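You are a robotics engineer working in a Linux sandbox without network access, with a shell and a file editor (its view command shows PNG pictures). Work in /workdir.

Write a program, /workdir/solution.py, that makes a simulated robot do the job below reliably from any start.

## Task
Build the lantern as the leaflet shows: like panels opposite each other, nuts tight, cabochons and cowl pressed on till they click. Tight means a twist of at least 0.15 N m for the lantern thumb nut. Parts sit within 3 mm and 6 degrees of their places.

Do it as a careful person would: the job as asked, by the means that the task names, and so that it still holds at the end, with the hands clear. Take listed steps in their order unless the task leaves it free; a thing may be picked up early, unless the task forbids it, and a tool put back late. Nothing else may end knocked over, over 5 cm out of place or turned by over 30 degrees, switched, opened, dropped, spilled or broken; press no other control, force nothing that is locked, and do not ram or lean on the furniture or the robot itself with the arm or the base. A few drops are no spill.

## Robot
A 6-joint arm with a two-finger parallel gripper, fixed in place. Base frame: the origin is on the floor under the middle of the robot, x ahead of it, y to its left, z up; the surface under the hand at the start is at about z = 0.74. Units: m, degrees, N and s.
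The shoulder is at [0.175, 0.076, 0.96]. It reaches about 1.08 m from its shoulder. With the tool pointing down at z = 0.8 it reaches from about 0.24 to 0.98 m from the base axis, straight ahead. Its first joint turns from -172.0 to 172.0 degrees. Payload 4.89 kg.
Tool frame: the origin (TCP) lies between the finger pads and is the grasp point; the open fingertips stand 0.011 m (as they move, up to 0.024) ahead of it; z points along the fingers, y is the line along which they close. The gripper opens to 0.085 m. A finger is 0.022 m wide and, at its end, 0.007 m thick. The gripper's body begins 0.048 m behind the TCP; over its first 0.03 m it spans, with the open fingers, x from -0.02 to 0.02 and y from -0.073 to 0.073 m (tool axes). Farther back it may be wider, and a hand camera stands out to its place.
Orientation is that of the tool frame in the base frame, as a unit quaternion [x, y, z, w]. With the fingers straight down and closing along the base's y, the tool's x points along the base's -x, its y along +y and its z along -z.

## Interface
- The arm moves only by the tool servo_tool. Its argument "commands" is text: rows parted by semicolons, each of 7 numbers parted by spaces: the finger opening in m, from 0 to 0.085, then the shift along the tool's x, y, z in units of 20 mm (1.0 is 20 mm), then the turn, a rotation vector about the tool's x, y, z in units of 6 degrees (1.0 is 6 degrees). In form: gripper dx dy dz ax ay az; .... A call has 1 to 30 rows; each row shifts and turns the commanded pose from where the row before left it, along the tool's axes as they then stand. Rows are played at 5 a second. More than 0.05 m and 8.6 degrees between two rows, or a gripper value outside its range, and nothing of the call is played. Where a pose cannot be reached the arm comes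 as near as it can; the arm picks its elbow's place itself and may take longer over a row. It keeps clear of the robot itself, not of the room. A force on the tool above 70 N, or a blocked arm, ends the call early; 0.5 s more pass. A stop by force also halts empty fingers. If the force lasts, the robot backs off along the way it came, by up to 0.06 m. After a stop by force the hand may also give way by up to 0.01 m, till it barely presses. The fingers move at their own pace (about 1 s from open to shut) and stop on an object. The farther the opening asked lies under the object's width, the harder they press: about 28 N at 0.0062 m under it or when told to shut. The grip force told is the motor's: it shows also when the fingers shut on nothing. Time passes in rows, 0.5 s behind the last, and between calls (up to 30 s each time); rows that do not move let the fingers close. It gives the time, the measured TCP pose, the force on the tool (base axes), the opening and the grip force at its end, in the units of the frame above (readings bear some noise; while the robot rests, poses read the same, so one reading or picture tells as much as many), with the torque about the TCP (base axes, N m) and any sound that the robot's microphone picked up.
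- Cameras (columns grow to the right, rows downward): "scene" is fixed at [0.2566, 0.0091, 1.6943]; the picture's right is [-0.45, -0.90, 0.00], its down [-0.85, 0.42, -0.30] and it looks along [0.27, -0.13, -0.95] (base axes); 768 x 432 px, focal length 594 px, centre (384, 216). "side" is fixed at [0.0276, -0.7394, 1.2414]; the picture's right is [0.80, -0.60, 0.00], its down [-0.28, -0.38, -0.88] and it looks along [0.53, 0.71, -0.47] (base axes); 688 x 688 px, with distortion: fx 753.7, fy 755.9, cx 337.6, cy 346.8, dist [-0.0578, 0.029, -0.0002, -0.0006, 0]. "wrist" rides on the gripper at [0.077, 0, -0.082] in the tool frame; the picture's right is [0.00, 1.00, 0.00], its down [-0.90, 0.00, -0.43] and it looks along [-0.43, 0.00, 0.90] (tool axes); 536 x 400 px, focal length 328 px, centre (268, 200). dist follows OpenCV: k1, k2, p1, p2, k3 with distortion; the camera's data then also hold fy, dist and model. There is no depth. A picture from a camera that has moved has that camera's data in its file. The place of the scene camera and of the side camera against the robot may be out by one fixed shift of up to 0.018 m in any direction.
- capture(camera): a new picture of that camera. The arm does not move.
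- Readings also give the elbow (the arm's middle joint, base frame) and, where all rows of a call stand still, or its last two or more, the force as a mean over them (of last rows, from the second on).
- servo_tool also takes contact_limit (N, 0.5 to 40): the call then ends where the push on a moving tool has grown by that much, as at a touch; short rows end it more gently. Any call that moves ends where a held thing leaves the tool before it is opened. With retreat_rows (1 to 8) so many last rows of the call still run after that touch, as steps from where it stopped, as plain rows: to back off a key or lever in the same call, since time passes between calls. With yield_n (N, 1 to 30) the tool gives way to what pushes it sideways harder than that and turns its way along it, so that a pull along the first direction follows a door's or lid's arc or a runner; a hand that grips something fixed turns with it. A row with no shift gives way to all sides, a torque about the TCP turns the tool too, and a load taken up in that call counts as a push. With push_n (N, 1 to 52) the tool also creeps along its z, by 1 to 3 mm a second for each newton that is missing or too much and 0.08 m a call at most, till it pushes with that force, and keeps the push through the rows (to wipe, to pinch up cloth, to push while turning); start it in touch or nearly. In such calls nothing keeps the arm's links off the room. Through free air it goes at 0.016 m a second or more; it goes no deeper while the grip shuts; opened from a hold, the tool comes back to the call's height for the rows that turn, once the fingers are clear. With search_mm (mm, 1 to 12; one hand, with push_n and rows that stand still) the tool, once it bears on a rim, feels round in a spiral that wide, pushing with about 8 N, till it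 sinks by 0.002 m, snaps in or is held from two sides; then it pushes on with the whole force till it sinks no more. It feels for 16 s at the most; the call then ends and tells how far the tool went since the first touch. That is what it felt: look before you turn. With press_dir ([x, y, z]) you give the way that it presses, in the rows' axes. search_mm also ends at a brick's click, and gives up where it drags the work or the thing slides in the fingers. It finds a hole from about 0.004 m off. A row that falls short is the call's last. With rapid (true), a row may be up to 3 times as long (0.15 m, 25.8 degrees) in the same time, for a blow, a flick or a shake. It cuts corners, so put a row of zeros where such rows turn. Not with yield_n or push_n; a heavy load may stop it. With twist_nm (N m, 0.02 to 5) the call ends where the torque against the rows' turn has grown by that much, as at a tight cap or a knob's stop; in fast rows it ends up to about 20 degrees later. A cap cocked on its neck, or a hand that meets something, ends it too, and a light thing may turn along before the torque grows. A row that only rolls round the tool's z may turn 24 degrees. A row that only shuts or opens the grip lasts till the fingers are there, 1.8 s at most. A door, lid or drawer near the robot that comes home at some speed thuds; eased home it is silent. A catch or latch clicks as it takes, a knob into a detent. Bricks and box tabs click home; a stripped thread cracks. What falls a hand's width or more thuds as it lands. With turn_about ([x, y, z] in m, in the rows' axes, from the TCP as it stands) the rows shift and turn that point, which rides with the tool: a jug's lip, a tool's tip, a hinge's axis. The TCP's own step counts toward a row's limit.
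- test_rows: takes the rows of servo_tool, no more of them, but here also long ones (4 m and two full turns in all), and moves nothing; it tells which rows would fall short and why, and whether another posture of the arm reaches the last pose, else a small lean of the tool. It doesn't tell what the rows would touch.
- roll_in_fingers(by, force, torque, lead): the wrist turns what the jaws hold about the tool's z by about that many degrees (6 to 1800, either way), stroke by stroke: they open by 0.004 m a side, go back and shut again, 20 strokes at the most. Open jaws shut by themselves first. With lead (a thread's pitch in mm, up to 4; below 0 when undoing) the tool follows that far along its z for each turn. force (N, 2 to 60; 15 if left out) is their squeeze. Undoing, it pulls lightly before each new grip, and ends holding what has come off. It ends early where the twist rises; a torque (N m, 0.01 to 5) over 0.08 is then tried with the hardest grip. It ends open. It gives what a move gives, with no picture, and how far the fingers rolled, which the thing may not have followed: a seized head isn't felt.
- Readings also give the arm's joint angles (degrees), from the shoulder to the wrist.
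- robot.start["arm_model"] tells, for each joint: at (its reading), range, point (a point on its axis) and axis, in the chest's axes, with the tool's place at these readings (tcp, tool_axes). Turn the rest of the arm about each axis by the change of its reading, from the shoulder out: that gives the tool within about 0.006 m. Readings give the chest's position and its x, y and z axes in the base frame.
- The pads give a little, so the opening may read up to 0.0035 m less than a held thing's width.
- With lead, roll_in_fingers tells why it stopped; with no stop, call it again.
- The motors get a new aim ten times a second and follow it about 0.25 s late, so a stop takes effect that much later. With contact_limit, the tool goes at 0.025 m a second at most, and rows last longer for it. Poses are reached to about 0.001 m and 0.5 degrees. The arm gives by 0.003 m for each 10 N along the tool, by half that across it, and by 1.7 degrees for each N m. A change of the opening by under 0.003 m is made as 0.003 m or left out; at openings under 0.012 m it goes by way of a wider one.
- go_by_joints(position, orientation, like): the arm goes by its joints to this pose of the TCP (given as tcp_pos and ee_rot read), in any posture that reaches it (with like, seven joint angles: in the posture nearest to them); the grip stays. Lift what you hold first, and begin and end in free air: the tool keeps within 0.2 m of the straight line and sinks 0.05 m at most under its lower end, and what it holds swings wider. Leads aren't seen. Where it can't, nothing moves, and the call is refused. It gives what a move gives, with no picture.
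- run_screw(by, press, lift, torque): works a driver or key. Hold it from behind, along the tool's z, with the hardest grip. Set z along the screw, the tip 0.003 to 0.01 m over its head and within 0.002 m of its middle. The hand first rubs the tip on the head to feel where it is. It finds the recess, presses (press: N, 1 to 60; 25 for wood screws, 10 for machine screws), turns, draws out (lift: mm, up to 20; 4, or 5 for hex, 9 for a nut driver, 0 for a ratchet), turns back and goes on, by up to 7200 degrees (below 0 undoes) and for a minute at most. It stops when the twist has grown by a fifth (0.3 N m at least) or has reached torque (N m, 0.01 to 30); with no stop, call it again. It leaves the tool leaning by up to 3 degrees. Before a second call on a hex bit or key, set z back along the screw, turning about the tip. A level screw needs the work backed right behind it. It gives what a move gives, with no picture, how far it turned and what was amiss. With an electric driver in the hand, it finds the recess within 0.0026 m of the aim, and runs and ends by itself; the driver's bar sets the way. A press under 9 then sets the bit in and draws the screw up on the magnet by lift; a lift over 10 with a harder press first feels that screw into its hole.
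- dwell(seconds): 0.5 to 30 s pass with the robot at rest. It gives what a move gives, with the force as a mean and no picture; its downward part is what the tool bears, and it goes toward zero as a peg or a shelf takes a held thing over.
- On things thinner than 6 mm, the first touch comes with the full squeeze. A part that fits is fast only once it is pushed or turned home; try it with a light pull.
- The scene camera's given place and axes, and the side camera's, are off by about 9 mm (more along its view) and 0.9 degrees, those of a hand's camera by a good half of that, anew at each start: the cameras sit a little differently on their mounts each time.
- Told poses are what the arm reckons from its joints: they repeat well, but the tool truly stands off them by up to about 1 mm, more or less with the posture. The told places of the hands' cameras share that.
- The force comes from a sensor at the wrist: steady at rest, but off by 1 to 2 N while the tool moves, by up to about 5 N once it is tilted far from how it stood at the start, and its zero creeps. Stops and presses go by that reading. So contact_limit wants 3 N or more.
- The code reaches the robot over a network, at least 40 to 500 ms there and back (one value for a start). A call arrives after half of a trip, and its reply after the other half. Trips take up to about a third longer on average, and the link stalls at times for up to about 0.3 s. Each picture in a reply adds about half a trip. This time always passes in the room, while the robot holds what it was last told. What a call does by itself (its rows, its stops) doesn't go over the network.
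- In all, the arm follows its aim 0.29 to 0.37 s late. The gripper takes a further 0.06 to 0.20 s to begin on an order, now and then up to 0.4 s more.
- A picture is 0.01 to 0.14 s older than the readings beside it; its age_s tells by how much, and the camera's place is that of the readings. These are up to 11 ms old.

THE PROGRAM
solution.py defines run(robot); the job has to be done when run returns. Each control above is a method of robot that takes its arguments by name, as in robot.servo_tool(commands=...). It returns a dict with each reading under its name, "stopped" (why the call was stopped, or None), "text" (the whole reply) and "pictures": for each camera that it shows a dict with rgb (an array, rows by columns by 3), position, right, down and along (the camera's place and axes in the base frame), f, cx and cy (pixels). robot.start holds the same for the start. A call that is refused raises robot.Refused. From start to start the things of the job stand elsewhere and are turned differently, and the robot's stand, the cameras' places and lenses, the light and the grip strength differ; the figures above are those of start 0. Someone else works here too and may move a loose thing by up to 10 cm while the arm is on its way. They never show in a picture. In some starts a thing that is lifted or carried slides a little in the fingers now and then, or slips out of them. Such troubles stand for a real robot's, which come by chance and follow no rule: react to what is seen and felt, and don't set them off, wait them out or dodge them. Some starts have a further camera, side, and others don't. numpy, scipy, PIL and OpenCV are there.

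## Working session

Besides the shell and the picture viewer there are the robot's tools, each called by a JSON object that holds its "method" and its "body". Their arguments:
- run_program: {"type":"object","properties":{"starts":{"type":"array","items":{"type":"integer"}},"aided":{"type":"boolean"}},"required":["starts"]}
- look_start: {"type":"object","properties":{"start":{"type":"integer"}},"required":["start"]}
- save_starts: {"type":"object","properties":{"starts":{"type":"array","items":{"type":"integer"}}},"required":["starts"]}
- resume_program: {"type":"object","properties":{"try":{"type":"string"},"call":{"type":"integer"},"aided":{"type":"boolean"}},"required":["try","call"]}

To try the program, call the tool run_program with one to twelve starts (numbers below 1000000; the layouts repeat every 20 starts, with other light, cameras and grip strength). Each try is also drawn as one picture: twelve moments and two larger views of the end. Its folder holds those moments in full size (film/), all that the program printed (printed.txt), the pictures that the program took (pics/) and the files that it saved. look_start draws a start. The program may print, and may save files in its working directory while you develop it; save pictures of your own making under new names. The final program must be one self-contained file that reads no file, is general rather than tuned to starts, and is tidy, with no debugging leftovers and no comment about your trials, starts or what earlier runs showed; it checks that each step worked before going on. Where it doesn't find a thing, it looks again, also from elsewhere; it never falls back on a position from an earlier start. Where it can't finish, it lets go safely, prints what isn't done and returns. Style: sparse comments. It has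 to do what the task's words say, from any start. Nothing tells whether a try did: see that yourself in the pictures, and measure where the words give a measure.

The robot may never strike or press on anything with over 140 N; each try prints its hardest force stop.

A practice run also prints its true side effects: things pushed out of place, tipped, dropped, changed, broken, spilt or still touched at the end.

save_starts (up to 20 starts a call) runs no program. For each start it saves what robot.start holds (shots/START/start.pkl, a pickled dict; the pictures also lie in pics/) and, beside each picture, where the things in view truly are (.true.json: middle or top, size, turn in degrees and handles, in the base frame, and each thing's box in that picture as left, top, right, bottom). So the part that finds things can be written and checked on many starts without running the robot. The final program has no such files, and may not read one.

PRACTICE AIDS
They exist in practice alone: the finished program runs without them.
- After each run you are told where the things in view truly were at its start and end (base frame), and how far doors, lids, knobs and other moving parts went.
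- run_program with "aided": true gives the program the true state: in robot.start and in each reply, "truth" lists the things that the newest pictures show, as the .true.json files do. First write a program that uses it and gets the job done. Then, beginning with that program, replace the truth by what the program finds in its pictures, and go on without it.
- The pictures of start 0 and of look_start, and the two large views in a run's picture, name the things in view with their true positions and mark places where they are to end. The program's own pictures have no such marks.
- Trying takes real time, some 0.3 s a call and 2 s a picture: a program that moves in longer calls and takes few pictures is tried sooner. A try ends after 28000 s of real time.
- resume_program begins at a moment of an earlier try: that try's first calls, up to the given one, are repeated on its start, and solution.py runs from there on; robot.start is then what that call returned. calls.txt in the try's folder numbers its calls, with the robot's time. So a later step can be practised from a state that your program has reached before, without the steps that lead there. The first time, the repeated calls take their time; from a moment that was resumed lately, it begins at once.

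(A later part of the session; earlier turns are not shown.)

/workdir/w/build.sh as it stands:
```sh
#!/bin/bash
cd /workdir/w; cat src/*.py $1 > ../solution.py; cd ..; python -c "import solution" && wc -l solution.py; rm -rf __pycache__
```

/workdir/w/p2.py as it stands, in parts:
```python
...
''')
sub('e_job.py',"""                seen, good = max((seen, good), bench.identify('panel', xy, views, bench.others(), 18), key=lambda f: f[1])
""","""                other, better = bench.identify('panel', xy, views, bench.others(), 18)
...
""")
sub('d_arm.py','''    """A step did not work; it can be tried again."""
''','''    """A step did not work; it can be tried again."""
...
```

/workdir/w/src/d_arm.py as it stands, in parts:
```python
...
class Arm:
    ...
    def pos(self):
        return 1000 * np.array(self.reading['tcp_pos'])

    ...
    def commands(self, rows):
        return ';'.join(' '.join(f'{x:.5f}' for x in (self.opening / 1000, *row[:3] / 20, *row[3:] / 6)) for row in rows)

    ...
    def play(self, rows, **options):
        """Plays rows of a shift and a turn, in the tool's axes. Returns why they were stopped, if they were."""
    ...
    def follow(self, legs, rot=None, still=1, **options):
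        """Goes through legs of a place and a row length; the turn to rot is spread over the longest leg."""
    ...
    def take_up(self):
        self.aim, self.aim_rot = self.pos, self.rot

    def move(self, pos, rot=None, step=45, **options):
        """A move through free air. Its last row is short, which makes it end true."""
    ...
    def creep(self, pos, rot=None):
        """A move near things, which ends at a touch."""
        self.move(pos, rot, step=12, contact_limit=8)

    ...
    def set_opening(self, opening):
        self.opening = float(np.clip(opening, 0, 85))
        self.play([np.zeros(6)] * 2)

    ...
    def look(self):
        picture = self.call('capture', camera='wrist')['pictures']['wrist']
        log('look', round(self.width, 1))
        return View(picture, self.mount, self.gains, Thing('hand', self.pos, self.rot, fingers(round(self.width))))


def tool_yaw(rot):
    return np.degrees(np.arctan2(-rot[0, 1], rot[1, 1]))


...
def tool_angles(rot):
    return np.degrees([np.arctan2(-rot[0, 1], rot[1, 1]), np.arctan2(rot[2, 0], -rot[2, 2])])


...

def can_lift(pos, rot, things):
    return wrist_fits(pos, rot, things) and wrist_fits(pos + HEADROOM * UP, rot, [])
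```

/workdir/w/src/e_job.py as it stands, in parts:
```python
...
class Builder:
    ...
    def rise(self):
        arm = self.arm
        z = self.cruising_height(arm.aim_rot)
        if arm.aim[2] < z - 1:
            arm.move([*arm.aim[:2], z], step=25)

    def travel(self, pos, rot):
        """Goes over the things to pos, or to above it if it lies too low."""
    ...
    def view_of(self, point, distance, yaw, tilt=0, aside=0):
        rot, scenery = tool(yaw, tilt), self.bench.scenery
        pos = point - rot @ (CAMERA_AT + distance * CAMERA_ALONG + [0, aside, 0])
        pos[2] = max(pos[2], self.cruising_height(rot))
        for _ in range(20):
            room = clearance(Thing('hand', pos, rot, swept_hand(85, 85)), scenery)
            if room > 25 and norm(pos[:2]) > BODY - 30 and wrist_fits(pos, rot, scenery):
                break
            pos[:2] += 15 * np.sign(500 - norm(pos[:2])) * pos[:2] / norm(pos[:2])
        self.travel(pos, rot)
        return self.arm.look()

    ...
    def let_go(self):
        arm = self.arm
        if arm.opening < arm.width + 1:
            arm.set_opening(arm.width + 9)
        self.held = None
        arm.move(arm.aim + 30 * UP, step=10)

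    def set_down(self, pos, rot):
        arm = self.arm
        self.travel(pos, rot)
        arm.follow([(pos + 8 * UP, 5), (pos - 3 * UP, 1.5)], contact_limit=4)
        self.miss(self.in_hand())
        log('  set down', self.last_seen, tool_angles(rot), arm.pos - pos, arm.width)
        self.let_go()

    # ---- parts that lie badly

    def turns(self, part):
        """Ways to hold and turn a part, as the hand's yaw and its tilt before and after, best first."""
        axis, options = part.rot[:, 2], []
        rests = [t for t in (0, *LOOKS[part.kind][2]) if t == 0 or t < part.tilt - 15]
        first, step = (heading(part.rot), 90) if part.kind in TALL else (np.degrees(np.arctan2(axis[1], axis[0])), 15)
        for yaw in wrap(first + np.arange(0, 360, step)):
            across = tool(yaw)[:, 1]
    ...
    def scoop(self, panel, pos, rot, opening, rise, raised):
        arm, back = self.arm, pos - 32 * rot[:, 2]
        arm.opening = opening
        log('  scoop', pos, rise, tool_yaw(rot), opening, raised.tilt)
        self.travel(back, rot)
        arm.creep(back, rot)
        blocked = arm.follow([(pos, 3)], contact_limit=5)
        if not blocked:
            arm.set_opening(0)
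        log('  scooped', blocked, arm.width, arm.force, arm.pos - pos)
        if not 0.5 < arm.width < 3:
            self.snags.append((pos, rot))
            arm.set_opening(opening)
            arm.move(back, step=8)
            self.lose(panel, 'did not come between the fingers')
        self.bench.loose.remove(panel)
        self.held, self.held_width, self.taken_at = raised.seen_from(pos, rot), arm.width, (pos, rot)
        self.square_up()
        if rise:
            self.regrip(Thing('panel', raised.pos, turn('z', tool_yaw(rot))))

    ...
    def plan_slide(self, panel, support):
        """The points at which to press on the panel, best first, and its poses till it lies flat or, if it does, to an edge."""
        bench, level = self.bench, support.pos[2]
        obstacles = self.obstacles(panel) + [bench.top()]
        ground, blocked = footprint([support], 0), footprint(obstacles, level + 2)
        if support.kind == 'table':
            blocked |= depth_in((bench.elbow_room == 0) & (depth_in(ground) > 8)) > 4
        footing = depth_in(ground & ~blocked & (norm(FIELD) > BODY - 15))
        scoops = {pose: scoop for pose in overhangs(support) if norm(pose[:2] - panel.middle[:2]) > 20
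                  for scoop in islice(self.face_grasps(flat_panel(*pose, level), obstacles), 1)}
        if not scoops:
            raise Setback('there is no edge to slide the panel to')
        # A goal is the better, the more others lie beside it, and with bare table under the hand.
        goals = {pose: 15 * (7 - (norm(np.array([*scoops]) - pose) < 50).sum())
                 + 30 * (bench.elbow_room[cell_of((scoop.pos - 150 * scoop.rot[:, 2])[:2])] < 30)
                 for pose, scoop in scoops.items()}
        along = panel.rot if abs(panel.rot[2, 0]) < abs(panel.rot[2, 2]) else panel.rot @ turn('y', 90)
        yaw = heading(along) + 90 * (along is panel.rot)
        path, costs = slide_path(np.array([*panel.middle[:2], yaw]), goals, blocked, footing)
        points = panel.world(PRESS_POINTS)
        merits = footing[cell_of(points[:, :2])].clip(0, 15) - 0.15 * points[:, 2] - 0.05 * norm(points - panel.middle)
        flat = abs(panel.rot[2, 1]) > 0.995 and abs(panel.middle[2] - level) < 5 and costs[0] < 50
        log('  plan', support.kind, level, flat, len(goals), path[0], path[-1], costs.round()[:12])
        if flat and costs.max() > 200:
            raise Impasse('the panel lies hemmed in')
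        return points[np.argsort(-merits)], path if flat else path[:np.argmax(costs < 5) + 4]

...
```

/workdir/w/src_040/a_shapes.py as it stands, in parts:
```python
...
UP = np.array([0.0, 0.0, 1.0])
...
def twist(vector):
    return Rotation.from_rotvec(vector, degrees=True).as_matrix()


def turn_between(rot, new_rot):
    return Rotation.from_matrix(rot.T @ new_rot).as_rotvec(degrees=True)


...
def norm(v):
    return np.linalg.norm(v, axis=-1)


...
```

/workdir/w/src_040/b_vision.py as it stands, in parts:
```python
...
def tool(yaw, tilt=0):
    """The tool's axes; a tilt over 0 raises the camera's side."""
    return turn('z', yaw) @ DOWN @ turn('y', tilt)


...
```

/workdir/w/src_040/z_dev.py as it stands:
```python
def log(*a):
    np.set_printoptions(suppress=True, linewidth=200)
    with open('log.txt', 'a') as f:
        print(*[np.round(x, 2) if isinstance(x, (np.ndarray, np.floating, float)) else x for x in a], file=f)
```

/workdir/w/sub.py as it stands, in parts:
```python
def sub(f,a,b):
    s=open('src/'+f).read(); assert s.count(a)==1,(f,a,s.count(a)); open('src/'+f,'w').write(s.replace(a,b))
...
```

{"method": "resume_program", "body": {"try": "052_start62", "call": 379}}

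```text
start 62: the program ran to its end; ended at 1220 s after 14 calls; force stops 0; side effects: none; picture: runs/053_start62/film.png
truly, at the start (base frame, m): lantern base middle [0.548, -0.101, 0.796], turned 177.0 degrees; grooved post middle [0.606, 0.196, 0.788], turned -90.0 degrees; grooved post middle [0.606, 0.142, 0.788], turned -90.0 degrees; grooved post middle [0.606, 0.088, 0.788], turned -90.0 degrees; grooved post middle [0.606, 0.034, 0.788], turned -90.0 degrees; brass lantern panel middle [0.456, 0.172, 0.785], turned -90.0 degrees; brass lantern panel middle [0.526, 0.058, 0.785], turned -90.0 degrees; copper lantern panel middle [0.456, 0.058, 0.785], turned -90.0 degrees; copper lantern panel middle [0.526, 0.172, 0.785], turned -90.0 degrees; candle cup middle [0.542, -0.438, 0.754], turned -90.0 degrees; tea light middle [0.612, -0.464, 0.762], turned -25.0 degrees; lantern roof middle [0.588, -0.312, 0.765], turned -90.0 degrees; lantern thumb nut middle [0.473, -0.206, 0.747], turned 40.0 degrees; resin cabochon middle [0.412, -0.315, 0.762], turned -90.0 degrees; lantern thumb nut middle [0.478, -0.318, 0.761], turned -90.0 degrees; resin cabochon middle [0.412, -0.362, 0.762], turned -90.0 degrees
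truly, at the end (base frame, m): lantern base middle [0.547, -0.101, 0.796], turned 177.0 degrees; grooved post middle [0.595, -0.058, 0.794], turned -94.0 degrees; grooved post middle [0.59, -0.148, 0.794], turned -92.0 degrees; grooved post middle [0.5, -0.144, 0.794], turned -92.0 degrees; grooved post middle [0.505, -0.053, 0.794], turned -93.0 degrees; brass lantern panel middle [0.545, -0.146, 0.795], turned -3.0 degrees; brass lantern panel middle [0.55, -0.056, 0.795], turned -3.0 degrees; copper lantern panel middle [0.502, -0.099, 0.795], turned -93.0 degrees; copper lantern panel middle [0.592, -0.103, 0.795], turned -93.0 degrees; candle cup middle [0.548, -0.101, 0.776], turned -93.0 degrees; tea light middle [0.548, -0.101, 0.786], turned -28.0 degrees; lantern roof middle [0.548, -0.101, 0.849], turned -93.0 degrees; lantern thumb nut middle [0.38, -0.17, 0.751], turned 180.0 degrees; resin cabochon middle [0.412, -0.315, 0.762], turned -90.0 degrees; lantern thumb nut middle [0.59, -0.148, 0.847], turned -128.0 degrees; resin cabochon middle [0.412, -0.362, 0.762], turned -90.0 degrees
[ 383.4 -152.4  792.7] [-11.9, 52.1, 0.0, 146.3, 223.3, 153.3, -117.4] [0.389, -0.0629, 1.221] [90.         65.98658338]
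0 [338. 274. 249. 239.] every row is in reach
50 [331. 258. 231. 220.] every row is in reach
100 [332. 251. 223. 212.] every row is in reach
130 [336. 251. 223. 212.] every row is in reach
150 [340. 253. 226. 215.] every row is in reach
200 [356. 266. 240. 230.] every row is in reach
[ 384. -152.  813.] [-11.9, 47.4, 0.0, 147.6, 219.9, 153.3, -117.4] None [334. 267. 241. 230.]
[ 383. -152.  833.] [-11.9, 42.4, 0.0, 148.6, 215.9, 153.3, -117.4] None [332. 260. 233. 223.]
[ 383. -152.  852.] [-11.9, 37.3, 0.0, 149.4, 211.6, 153.3, -117.4] None [331. 256. 228. 218.]
[ 384. -153.  872.] [-11.9, 31.9, 0.0, 150.0, 206.8, 153.3, -117.4] None [331. 252. 225. 214.]
[ 383. -152.  892.] [-12.0, 26.6, 0.0, 150.3, 201.8, 153.3, -117.4] None [332. 251. 223. 212.]
[ 383. -152.  913.] [-11.8, 20.9, 0.0, 150.4, 196.0, 153.4, -117.1] None [334. 250. 222. 211.]
[ 383. -152.  932.] [-11.8, 15.7, 0.0, 150.1, 190.5, 153.4, -117.2] None [338. 252. 224. 213.]
[ 383. -152.  952.] [-11.8, 10.6, 0.0, 149.5, 184.8, 153.4, -117.2] None [343. 255. 228. 217.]
```

```bash
cd /workdir/w; export OMP_NUM_THREADS=1 OPENBLAS_NUM_THREADS=1; cat > e13.py <<'EOF'
arm.opening = 85
print(robot.test_rows(commands=arm.commands([np.r_[(110 * UP) @ arm.rot, 0, 0, 0]]))['text'][:200])
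arm.set_opening(85)
print(robot.test_rows(commands=arm.commands([np.r_[(110 * UP) @ arm.rot, 0, 0, 0]]))['text'][:200])
for k in range(6):
    r = arm.follow([(arm.aim + 20 * UP, 10)])
    print(arm.pos.round(), arm.reading['joint angles'], r)
print(arm.reading['text'])
arm.take_up()
for opening in (60, 30):
    arm.set_opening(opening)
    r = arm.follow([(arm.aim + 10 * UP, 10)])
    print(opening, arm.pos.round(), arm.reading['joint angles'], r); arm.take_up()
EOF
python mkx.py 052_start62 14 e13.py && ./build.sh x_res.py
```

```text
2031 solution.py
```

{"method": "resume_program", "body": {"try": "052_start62", "call": 379}}

```text
start 62: the program ran to its end; ended at 1222 s after 13 calls; force stops 0; side effects: none; picture: runs/054_start62/film.png
truly, at the start (base frame, m): lantern base middle [0.548, -0.101, 0.796], turned 177.0 degrees; grooved post middle [0.606, 0.196, 0.788], turned -90.0 degrees; grooved post middle [0.606, 0.142, 0.788], turned -90.0 degrees; grooved post middle [0.606, 0.088, 0.788], turned -90.0 degrees; grooved post middle [0.606, 0.034, 0.788], turned -90.0 degrees; brass lantern panel middle [0.456, 0.172, 0.785], turned -90.0 degrees; brass lantern panel middle [0.526, 0.058, 0.785], turned -90.0 degrees; copper lantern panel middle [0.456, 0.058, 0.785], turned -90.0 degrees; copper lantern panel middle [0.526, 0.172, 0.785], turned -90.0 degrees; candle cup middle [0.542, -0.438, 0.754], turned -90.0 degrees; tea light middle [0.612, -0.464, 0.762], turned -25.0 degrees; lantern roof middle [0.588, -0.312, 0.765], turned -90.0 degrees; lantern thumb nut middle [0.473, -0.206, 0.747], turned 40.0 degrees; resin cabochon middle [0.412, -0.315, 0.762], turned -90.0 degrees; lantern thumb nut middle [0.478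, -0.318, 0.761], turned -90.0 degrees; resin cabochon middle [0.412, -0.362, 0.762], turned -90.0 degrees
truly, at the end (base frame, m): lantern base middle [0.547, -0.101, 0.796], turned 177.0 degrees; grooved post middle [0.59, -0.148, 0.794], turned -92.0 degrees; grooved post middle [0.5, -0.144, 0.794], turned -92.0 degrees; grooved post middle [0.505, -0.053, 0.794], turned -93.0 degrees; brass lantern panel middle [0.545, -0.146, 0.795], turned -3.0 degrees; brass lantern panel middle [0.55, -0.056, 0.795], turned -3.0 degrees; copper lantern panel middle [0.502, -0.099, 0.795], turned -93.0 degrees; copper lantern panel middle [0.592, -0.103, 0.795], turned -93.0 degrees; tea light middle [0.548, -0.101, 0.786], turned -28.0 degrees; lantern roof middle [0.548, -0.101, 0.849], turned -93.0 degrees; lantern thumb nut middle [0.38, -0.17, 0.751], turned 180.0 degrees; resin cabochon middle [0.412, -0.315, 0.762], turned -90.0 degrees; lantern thumb nut middle [0.59, -0.148, 0.847], turned -128.0 degrees; resin cabochon middle [0.412, -0.362, 0.762], turned -90.0 degrees; lantern thumb nut middle [0.5, -0.144, 0.847], turned -53.0 degrees; resin cabochon middle [0.412, -0.409, 0.762], turned -90.0 degrees
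every row is in reach
would fall short: row 1 (row 1: the arm would meet the robot's body; short by 0.014 m and 0.0 degrees; no clear posture reaches the last pose from here; it does with the tool turned by [0.0, -6.0, 14.
[ 383. -152.  812.] [-11.9, 47.4, 0.0, 147.6, 219.8, 153.3, -117.4] None
[ 384. -152.  832.] [-11.9, 42.5, 0.0, 148.6, 216.0, 153.3, -117.4] None
[ 384. -152.  852.] [-11.9, 37.3, 0.0, 149.4, 211.6, 153.3, -117.4] None
[ 384. -152.  856.] [-11.9, 36.2, 0.0, 149.5, 210.6, 153.3, -117.4] None
[ 384. -152.  856.] [-11.9, 36.2, 0.0, 149.5, 210.6, 153.3, -117.4] None
[ 384. -152.  856.] [-11.9, 36.2, 0.0, 149.5, 210.6, 153.3, -117.4] None
t: 1216.2
tcp_pos: [0.3835, -0.1524, 0.8564]
ee_rot: [-0.593, 0.593, -0.385, -0.385]
ft_force: [-2.6, -2.4, 0.3]
ft_torque: [0.19, -0.08, 0.32]
width: 0.0851
grasp_force: 0.1
joint angles: [-11.9, 36.2, 0.0, 149.5, 210.6, 153.3, -117.4]
elbow: [0.307, -0.0451, 1.3029]
out of reach, approached as far as the arm can: row 1 (row 1: the arm would meet the robot's body; short by 0.01 m and 0.0 degrees)
joints allow a turn about the tool's z of: [0.0, 0.0]
chest position: [-0.0001, 0.0, 0.9601]
chest axes: [[1.0, 0.0, 0.0], [0.0, 1.0, 0.0], [0.0, 0.0, 1.0]]
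60 [ 384. -153.  867.] [-11.9, 33.5, 0.0, 149.8, 208.3, 153.3, -117.4] None
30 [ 384. -152.  876.] [-11.9, 30.9, 0.0, 150.1, 205.8, 153.4, -117.3] None
```

```bash
cd /workdir/w; export OMP_NUM_THREADS=1 OPENBLAS_NUM_THREADS=1; cat > e13.py <<'EOF'
arm.opening = 0
print(arm.width, arm.reading['grasp_force'], arm.reading['t'])
for k in range(3):
    arm.play([np.zeros(6)] * 3); print(arm.width, arm.reading['grasp_force'])
arm.look()
arm.move(arm.aim + 32 * UP, step=6); print(arm.width)
arm.look()
EOF
python mkx.py 052_start78 9 e13.py && ./build.sh x_res.py; grep -h "scooped" ../runs/0[2-4]*/log.txt | awk '{print $2,$3}' | sort | uniq -c
```

```text
2025 solution.py
     11 None 0.0
      1 None 1.2
      1 None 1.3
      1 None 1.5
      2 None 1.6
      1 None 1.7
      4 None 1.9
      1 None 12.0
      1 None 17.1
      1 None 18.5
      8 None 2.0
      2 None 2.1
      2 None 2.3
      4 None 2.4
      2 None 2.5
      1 None 2.9
      1 None 20.4
      1 None 21.3
      1 None 21.6
      1 None 24.4
      4 stopped in
```

{"method": "resume_program", "body": {"try": "052_start78", "call": 350}}

```text
start 78: the program ran to its end; ended at 652 s after 6 calls; force stops 0; side effects: tl panel2 is still touched; picture: runs/055_start78/film.png
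truly, at the start (base frame, m): lantern base middle [0.531, -0.166, 0.796], turned 53.0 degrees; grooved post middle [0.593, 0.144, 0.788], turned -88.0 degrees; grooved post middle [0.595, 0.09, 0.788], turned -88.0 degrees; grooved post middle [0.596, 0.036, 0.788], turned -88.0 degrees; grooved post middle [0.597, -0.018, 0.788], turned -88.0 degrees; brass lantern panel middle [0.444, 0.116, 0.785], turned -88.0 degrees; brass lantern panel middle [0.517, 0.004, 0.785], turned -88.0 degrees; copper lantern panel middle [0.447, 0.002, 0.785], turned -88.0 degrees; copper lantern panel middle [0.514, 0.118, 0.785], turned -88.0 degrees; candle cup middle [0.536, -0.48, 0.754], turned -93.0 degrees; tea light middle [0.614, -0.484, 0.762], turned -93.0 degrees; lantern roof middle [0.588, -0.356, 0.765], turned -93.0 degrees; lantern thumb nut middle [0.481, -0.303, 0.761], turned -93.0 degrees; resin cabochon middle [0.42, -0.359, 0.762], turned -4.0 degrees; lantern thumb nut middle [0.478, -0.356, 0.761], turned -93.0 degrees; resin cabochon middle [0.445, -0.398, 0.762], turned 51.0 degrees
truly, at the end (base frame, m): lantern base middle [0.531, -0.166, 0.796], turned 53.0 degrees; grooved post middle [0.594, -0.158, 0.794], turned -128.0 degrees; grooved post middle [0.539, -0.229, 0.794], turned -127.0 degrees; grooved post middle [0.468, -0.175, 0.794], turned -127.0 degrees; grooved post middle [0.522, -0.103, 0.794], turned -127.0 degrees; brass lantern panel middle [0.558, -0.131, 0.795], turned -37.0 degrees; brass lantern panel middle [0.517, 0.139, 0.8], turned -178.0 degrees; copper lantern panel middle [0.494, -0.139, 0.795], turned -127.0 degrees; copper lantern panel middle [0.566, -0.193, 0.795], turned -127.0 degrees; candle cup middle [0.531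, -0.166, 0.776], turned -101.0 degrees; tea light middle [0.531, -0.166, 0.786], turned -98.0 degrees; lantern roof middle [0.588, -0.356, 0.765], turned -93.0 degrees; lantern thumb nut middle [0.481, -0.303, 0.761], turned -93.0 degrees; resin cabochon middle [0.42, -0.359, 0.762], turned -4.0 degrees; lantern thumb nut middle [0.478, -0.356, 0.761], turned -93.0 degrees; resin cabochon middle [0.445, -0.398, 0.762], turned 51.0 degrees
3.0 16.5 645.1
3.0 15.9
3.0 15.4
3.0 15.9
1.1
```

View /workdir/runs/055_start78/film.png

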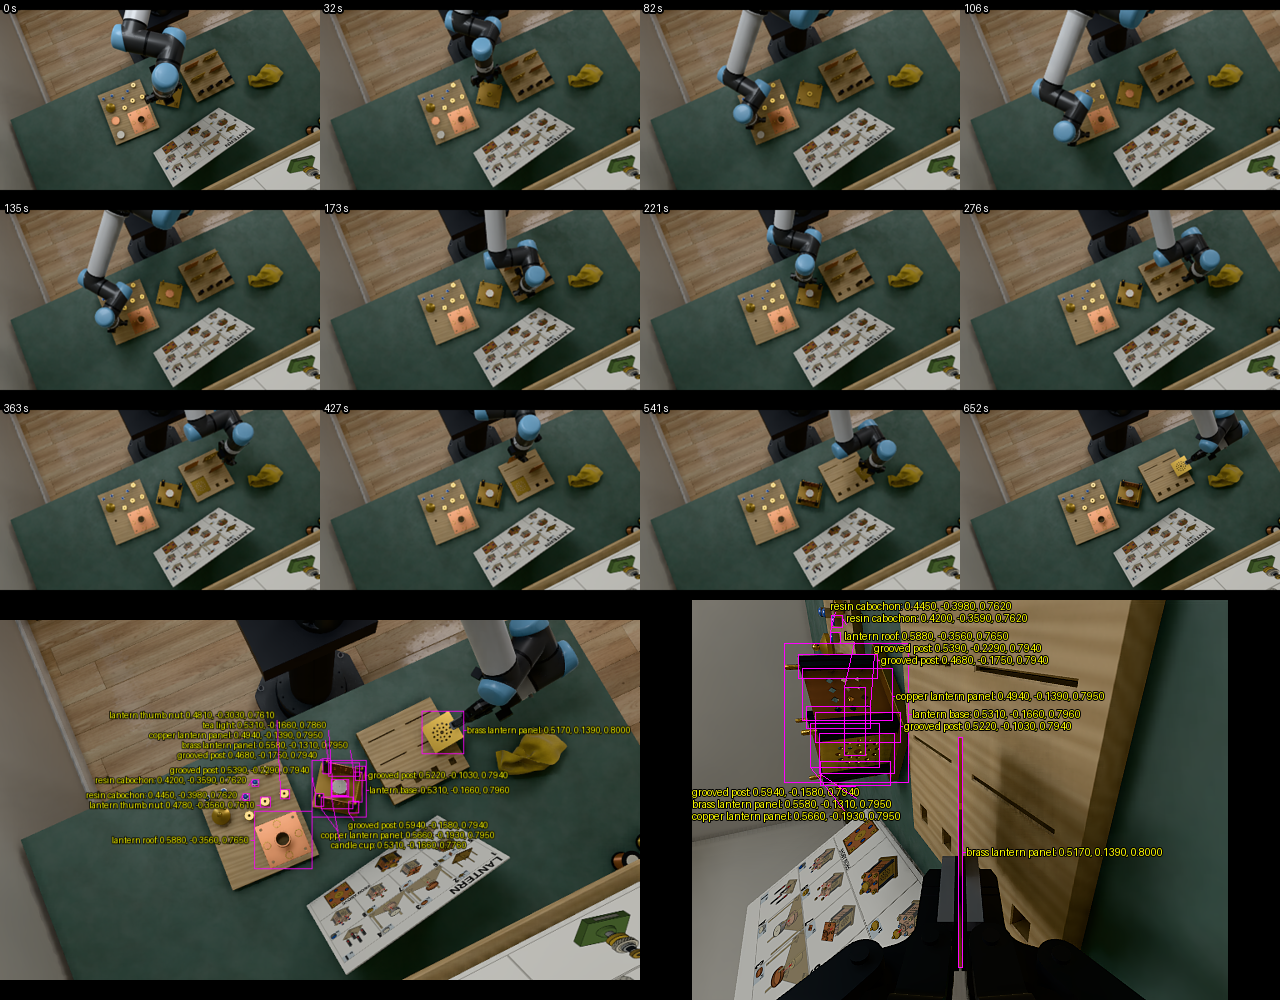

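```bash
cd /workdir/w; export OMP_NUM_THREADS=1 OPENBLAS_NUM_THREADS=1; cat > /tmp/p.py <<'EOF'
exec(open('sub.py').read())
sub('e_job.py', "if not 0.5 < arm.width < 3:", "if not 0.5 < arm.width < 6.5:")
sub('e_job.py', '''        if not scoops:
            raise Setback''', '''        if not scoops:
            self.snags.clear()
            raise Setback''')
sub('e_job.py', '''        log('  set down', self.last_seen, tool_angles(rot), arm.pos - pos, arm.width)
        self.let_go()
''', '''        log('  set down', self.last_seen, tool_angles(rot), arm.pos - pos, arm.width)
        self.let_go()
        self.travel(arm.aim, tool(tool_yaw(rot)))
''')
sub('e_job.py', '''            self.let_go()
        self.rise()

    def put_aside''', '''            self.let_go()
        try:
            self.rise()
        except Setback:
            # The arm is in its own way or at the end of its reach, so it makes for an easier posture first.
            level = twist(turn_between(arm.aim_rot, tool(tool_yaw(arm.aim_rot))) / 3)
            arm.creep(arm.aim + 10 * UP + 15 * towards_easy_reach(arm.aim), arm.aim_rot @ level)
            self.rise()

    def put_aside''')
sub('e_job.py', '''            pos[:2] += 15 * np.sign(500 - norm(pos[:2])) * pos[:2] / norm(pos[:2])
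''', '''            pos += 15 * towards_easy_reach(pos)
''')
sub('d_arm.py', '''def can_lift(pos, rot, things):''', '''def towards_easy_reach(pos):
    return np.sign(500 - norm(pos[:2])) * np.r_[pos[:2], 0] / norm(pos[:2])


def can_lift(pos, rot, things):''')
EOF
python /tmp/p.py; for s in 61 63; do python ann.py 052_start$s | grep -v "twist" | grep -B8 -A32 -m1 'SLID.*' >/dev/null; python ann.py 052_start$s | grep -v twist | sed -n '/== nut/,/== cabochon/p' | grep -B4 -A27 -m1 SLID | cut -c1-140; echo; done
```

```text
  over [ 0.03 -0.   19.74] [-25.12   0.  ]
  lowered 12.6 [ 0.12 -0.2 ] [ 0.7 -0.4  0.6] stopped in row 9: the force on the tool changed by
look 22.6 #345
  hold 0.08 -2.0 0.28
  SLID [0.01 0.01 2.1 ]
  pushed 8 {'search_mm': 3} [-2.18 -0.3  -6.6 ] [ 0.5 -0.8  1.4]  stopped in row 8: it sank and bears again, or is held from t
  lowered 8.1 [0. 0.] [ 0.1 -0.2  0.2] stopped in row 4: the force on the tool changed by
look 21.8 #349
  hold 0.41 0.5 0.45
  pushed 8 {} [0. 0. 0.] [-1.3  0.6  6.8]
  lowered 8.1 [0. 0.] [ 0.5 -0.6  0.3] stopped in row 4: the force on the tool changed by
look 21.8 #353
  hold 0.39 0.5 0.44
  pushed 8 {} [0. 0. 0.] [-1.3  0.4  6.9]
  lowered 8.1 [0. 0.] [ 0.3 -0.7  0.6] stopped in row 4: the force on the tool changed by
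look 21.8 #357
  hold 0.4 0.5 0.45
SETBACK the thumb nut did not go in 802.5 [ 605.1 -286.1  871.9] 21.8
look 21.8 #362
  hold 0.35 1.0 0.44
  lantern [ 586.03 -226.27  753.69] 64.75 [-0.25 -0.02] -0.14 0.69
  over [ 0.23 -0.23 18.54] [-25.25   0.  ]
  lowered 14.6 [ 0.11 -0.02] [ 0.5 -0.5  0.3] stopped in row 6: the force on the tool changed by
look 21.8 #365
  hold 0.29 0.5 0.3
  pushed 8 {'search_mm': 3} [-2.19 -0.12 -6.6 ] [ 0.3 -0.6  0.9]  stopped in row 8: it sank and bears again, or is held from t
  lowered 8.0 [0. 0.] [ 0.2 -0.3  0. ] stopped in row 4: the force on the tool changed by
look 21.8 #368
  hold 0.35 0.5 0.39
  pushed 8 {} [0. 0. 0.] [-1.2  0.8  6.4]
  lowered 8.0 [0. 0.] [ 0.4 -0.5  0.6] stopped in row 4: the force on the tool changed by
look 21.8 #372

  over [-0.56 -0.17 18.11] [-1.73  0.  ]
  lowered 12.3 [-0.58 -0.18] [0.4 0.  0.5] stopped in row 7: the force on the tool changed by
look 22.5 #424
  hold 0.01 -2.5 0.42
  SLID [ 0.   -0.    2.27]
  pushed 8 {'search_mm': 3} [-1.18 -0.48 -5.9 ] [1.  0.  0.3]  stopped in row 8: it sank and bears again, or is held from t
  lowered 8.7 [0. 0.] [0.7 0.  0.1] stopped in row 5: the force on the tool changed by
look 22.1 #427
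  hold 0.43 0.5 0.5
  pushed 8 {} [0. 0. 0.] [-0.6  0.7  6.2]
  lowered 8.7 [0. 0.] [ 1.  -0.1  0.5] stopped in row 5: the force on the tool changed by
look 22.1 #432
  hold 0.43 0.5 0.49
  pushed 8 {} [0. 0. 0.] [-0.7  0.9  6.2]
  lowered 8.7 [0. 0.] [ 0.7  0.  -0.1] stopped in row 4: the force on the tool changed by
look 22.1 #436
  hold 0.43 0.5 0.5
SETBACK the thumb nut did not go in 1134.2 [ 667.2 -288.4  872.7] 22.1
look 22.1 #441
  hold 0.24 1.5 0.43
  lantern [ 625.04 -241.72  754.31] -1.66 [ 0.01 -0.23] 0.07 0.63
  over [ 0.17 -0.3  18.08] [-1.66  0.  ]
  lowered 8.7 [-1.01 -0.45] [0.6 0.  0.3] stopped in row 8: the force on the tool changed by
look 22.1 #444
  hold 0.42 1.0 0.46
  pushed 8 {} [-1.01 -0.45 -0.1 ] [-3.6  0.4  6.9]
  lowered 8.7 [0. 0.] [-2.3 -1.1  0.8] stopped in row 4: the force on the tool changed by
look 22.1 #448
  hold 0.46 0.5 0.48
  pushed 8 {} [ 0.   0.  -0.1] [-3.7 -0.3  7.4]
  lowered 8.7 [0. 0.] [-2.2 -1.   1.4] stopped in row 4: the force on the tool changed by
look 22.1 #452
```

```bash
cd /workdir/w; python - <<'EOF'
import glob,re,collections
sl=collections.defaultdict(list); rows=[]
for d in sorted(glob.glob('../runs/037_*')+glob.glob('../runs/052_*')):
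    L=open(d+'/log.txt').read().splitlines(); k=None
    for i,l in enumerate(L):
        if l.startswith('=='): k=l.split()[1]
        if 'SLID' in l: sl[k].append(float(re.findall(r'-?[\d.]+(?:e-?\d+)?',l)[-1]))
        if k=='nut' and l.startswith('  held'):
            held=l; hold=next((m for m in L[i:i+4] if m.startswith('  hold ')),None)
            if not hold: continue
            seg=L[i:i+14]
            low=next((m for m in seg if 'lowered' in m),'')
            srch=next((m for m in seg if 'search_mm' in m),None)
            over=next((m for m in seg if '  over' in m),'')
            gr=next((m for m in L[i-2:i] if 'at grasp' in m),'')
            rows.append((float(hold.split()[2]),hold.split()[1],hold.split()[3],held.split()[-2],re.findall(r'\[(.*?)\]',gr)[-1].split()[0][:4] if gr else '',re.findall(r'\[(.*?)\]',over)[-1].split()[0][:4] if over else '', re.findall(r'\[(.*?)\]',srch)[0].split()[:2] if srch else None))
for k in sl: print(k,sl[k])
by=collections.defaultdict(list)
for r in rows: by[r[0]].append(r)
for s in sorted(by): print(s,len(by[s]),'searched',sum(r[-1] is not None for r in by[s]),[ (r[4],r[5],*r[-1]) for r in by[s] if r[-1]])
EOF
```

```text
cup [1.94]
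post [-13.04, 3.63, -13.42]
nut [2.1, 2.27]
light [1.97, 1.89]
cowl [-2.43, -2.45]
cabochon [1.66]
-1.5 3 searched 3 [('-45.', '-37.', '-2.26', '1.1'), ('-30.', '-25.', '-2.18', '-0.3'), ('-15.', '-1.7', '-1.18', '-0.48')]
-1.0 5 searched 4 [('-0.', '0.76', '-1.1', '0.21'), ('-30.', '-36.', '-2.25', '0.66'), ('15.0', '15.7', '-1.68', '-0.3'), ('-14.', '-20.', '-1.98', '0.27')]
-0.5 20 searched 7 [('0.23', '-4.4', '-0.8', '0.92'), ('0.23', '0.66', '-0.92', '1.79'), ('-14.', '-19.', '-2.28', '0.86'), ('-14.', '-28.', '-1.63', '1.35'), ('-14.', '-18.', '-0.32', '0.65'), ('-14.', '-18.', '-0.79', '0.1'), ('-14.', '-19.', '-1.8', '2.04')]
0.0 35 searched 10 [('45.1', '37.8', '-2.87', '0.'), ('-0.2', '0.85', '0.41', '0.65'), ('-29.', '-24.', '-0.97', '0.08'), ('0.', '-4.8', '-0.91', '0.71'), ('-29.', '-37.', '-1.59', '0.43'), ('0.23', '-3.1', '-1.8', '0.26'), ('30.0', '25.3', '-0.28', '-1.12'), ('14.9', '15.8', '-1.05', '-0.71'), ('-30.', '-28.', '-1.08', '0.63'), ('15.1', '24.5', '-0.95', '0.54')]
0.5 20 searched 2 [('-0.', '-4.7', '-0.49', '1.43'), ('-0.', '4.37', '-0.67', '0.56')]
1.0 9 searched 2 [('-29.', '-24.', '-0.67', '1.27'), ('-45.', '-40.', '-0.2', '1.5')]
1.5 1 searched 0 []
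```

```bash
cd /workdir/w; python - <<'EOF'
import glob,re,collections
by=collections.defaultdict(lambda: collections.defaultdict(list))
for d in sorted(glob.glob('../runs/037_*')+glob.glob('../runs/052_*')):
    L=open(d+'/log.txt').read().splitlines(); k=None
    for i,l in enumerate(L):
        if l.startswith('=='): k=l.split()[1]
        if k in('cup','light','cabochon','cowl') and l.startswith('  held'):
            hold=next((m for m in L[i:i+4] if m.startswith('  hold ')),None)
            if not hold: continue
            seg=L[i:i+12]
            low=next((m for m in seg if 'lowered' in m),None)
            srch=next((m for m in seg if 'search_mm' in m),None)
            if low: by[k][float(hold.split()[2])].append(low.split()[1]+('*' if any('SLID' in m for m in L[i:i+5]) else '')+(' S'+','.join(re.findall(r'\[(.*?)\]',srch)[0].split()[:2]) if srch else ''))
for k in by:
    print(k)
    for s in sorted(by[k]): print('  ',s,len(by[k][s]),by[k][s][:14])
EOF
```

```text
cup
   -2.0 1 ['8.7* S-1.97,1.03']
   -1.5 1 ['-0.3']
   -1.0 3 ['0.0', '0.0', '-0.0']
   -0.5 10 ['0.0', '-0.0', '0.3', '7.9 S-2.13,-0.29', '-0.4', '0.3', '-0.3', '-0.3', '-0.0', '0.2']
   0.0 8 ['0.2', '-0.1', '0.2', '0.1', '0.1', '0.2', '0.3', '0.4']
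   0.5 1 ['0.3']
light
   -2.0 2 ['1.8*', '1.5*']
   -1.5 7 ['-0.5', '-0.6', '-0.5', '0.1', '-0.2', '-0.5', '-0.5']
   -1.0 6 ['-0.5', '-0.8', '-0.3', '0.2', '-0.7', '-0.1']
   -0.5 2 ['0.2', '0.6']
   0.0 4 ['0.4', '0.3', '-0.4', '0.3']
   0.5 3 ['0.5', '0.8', '0.4']
cabochon
   -2.0 2 ['1.9', '5.5* S-0.6,2.13']
   -1.5 2 ['1.4', '0.7']
   -1.0 8 ['1.2', '1.3', '1.0', '1.0', '1.0', '0.9', '1.2', '0.8']
   -0.5 23 ['0.9', '0.9', '1.3', '1.2', '1.0', '1.4', '0.9', '1.0', '1.1', '0.8', '1.1', '1.0', '1.3', '0.9']
   0.0 24 ['1.1', '1.2', '1.3', '1.0', '1.4', '0.8', '1.5', '1.4', '0.9', '1.1', '1.1', '1.1', '1.1', '0.7']
   0.5 21 ['1.1', '1.1', '1.2', '1.1', '1.4', '1.0', '1.2', '1.0', '1.4', '2.5', '1.1', '1.3', '2.3', '1.0']
   1.0 8 ['1.3', '1.1', '1.2', '1.2', '0.9', '1.0', '0.9', '1.1']
cowl
   -1.0 4 ['1.8', '1.8', '1.6', '1.1']
   -0.5 3 ['1.8', '5.0 S-1.65,0.14', '1.0']
   0.0 6 ['1.8', '1.6', '1.7', '1.4', '1.8', '1.6']
   0.5 7 ['1.3', '2.1', '1.8', '2.0', '1.6', '1.6', '1.7']
   2.5 2 ['1.6*', '2.2*']
```

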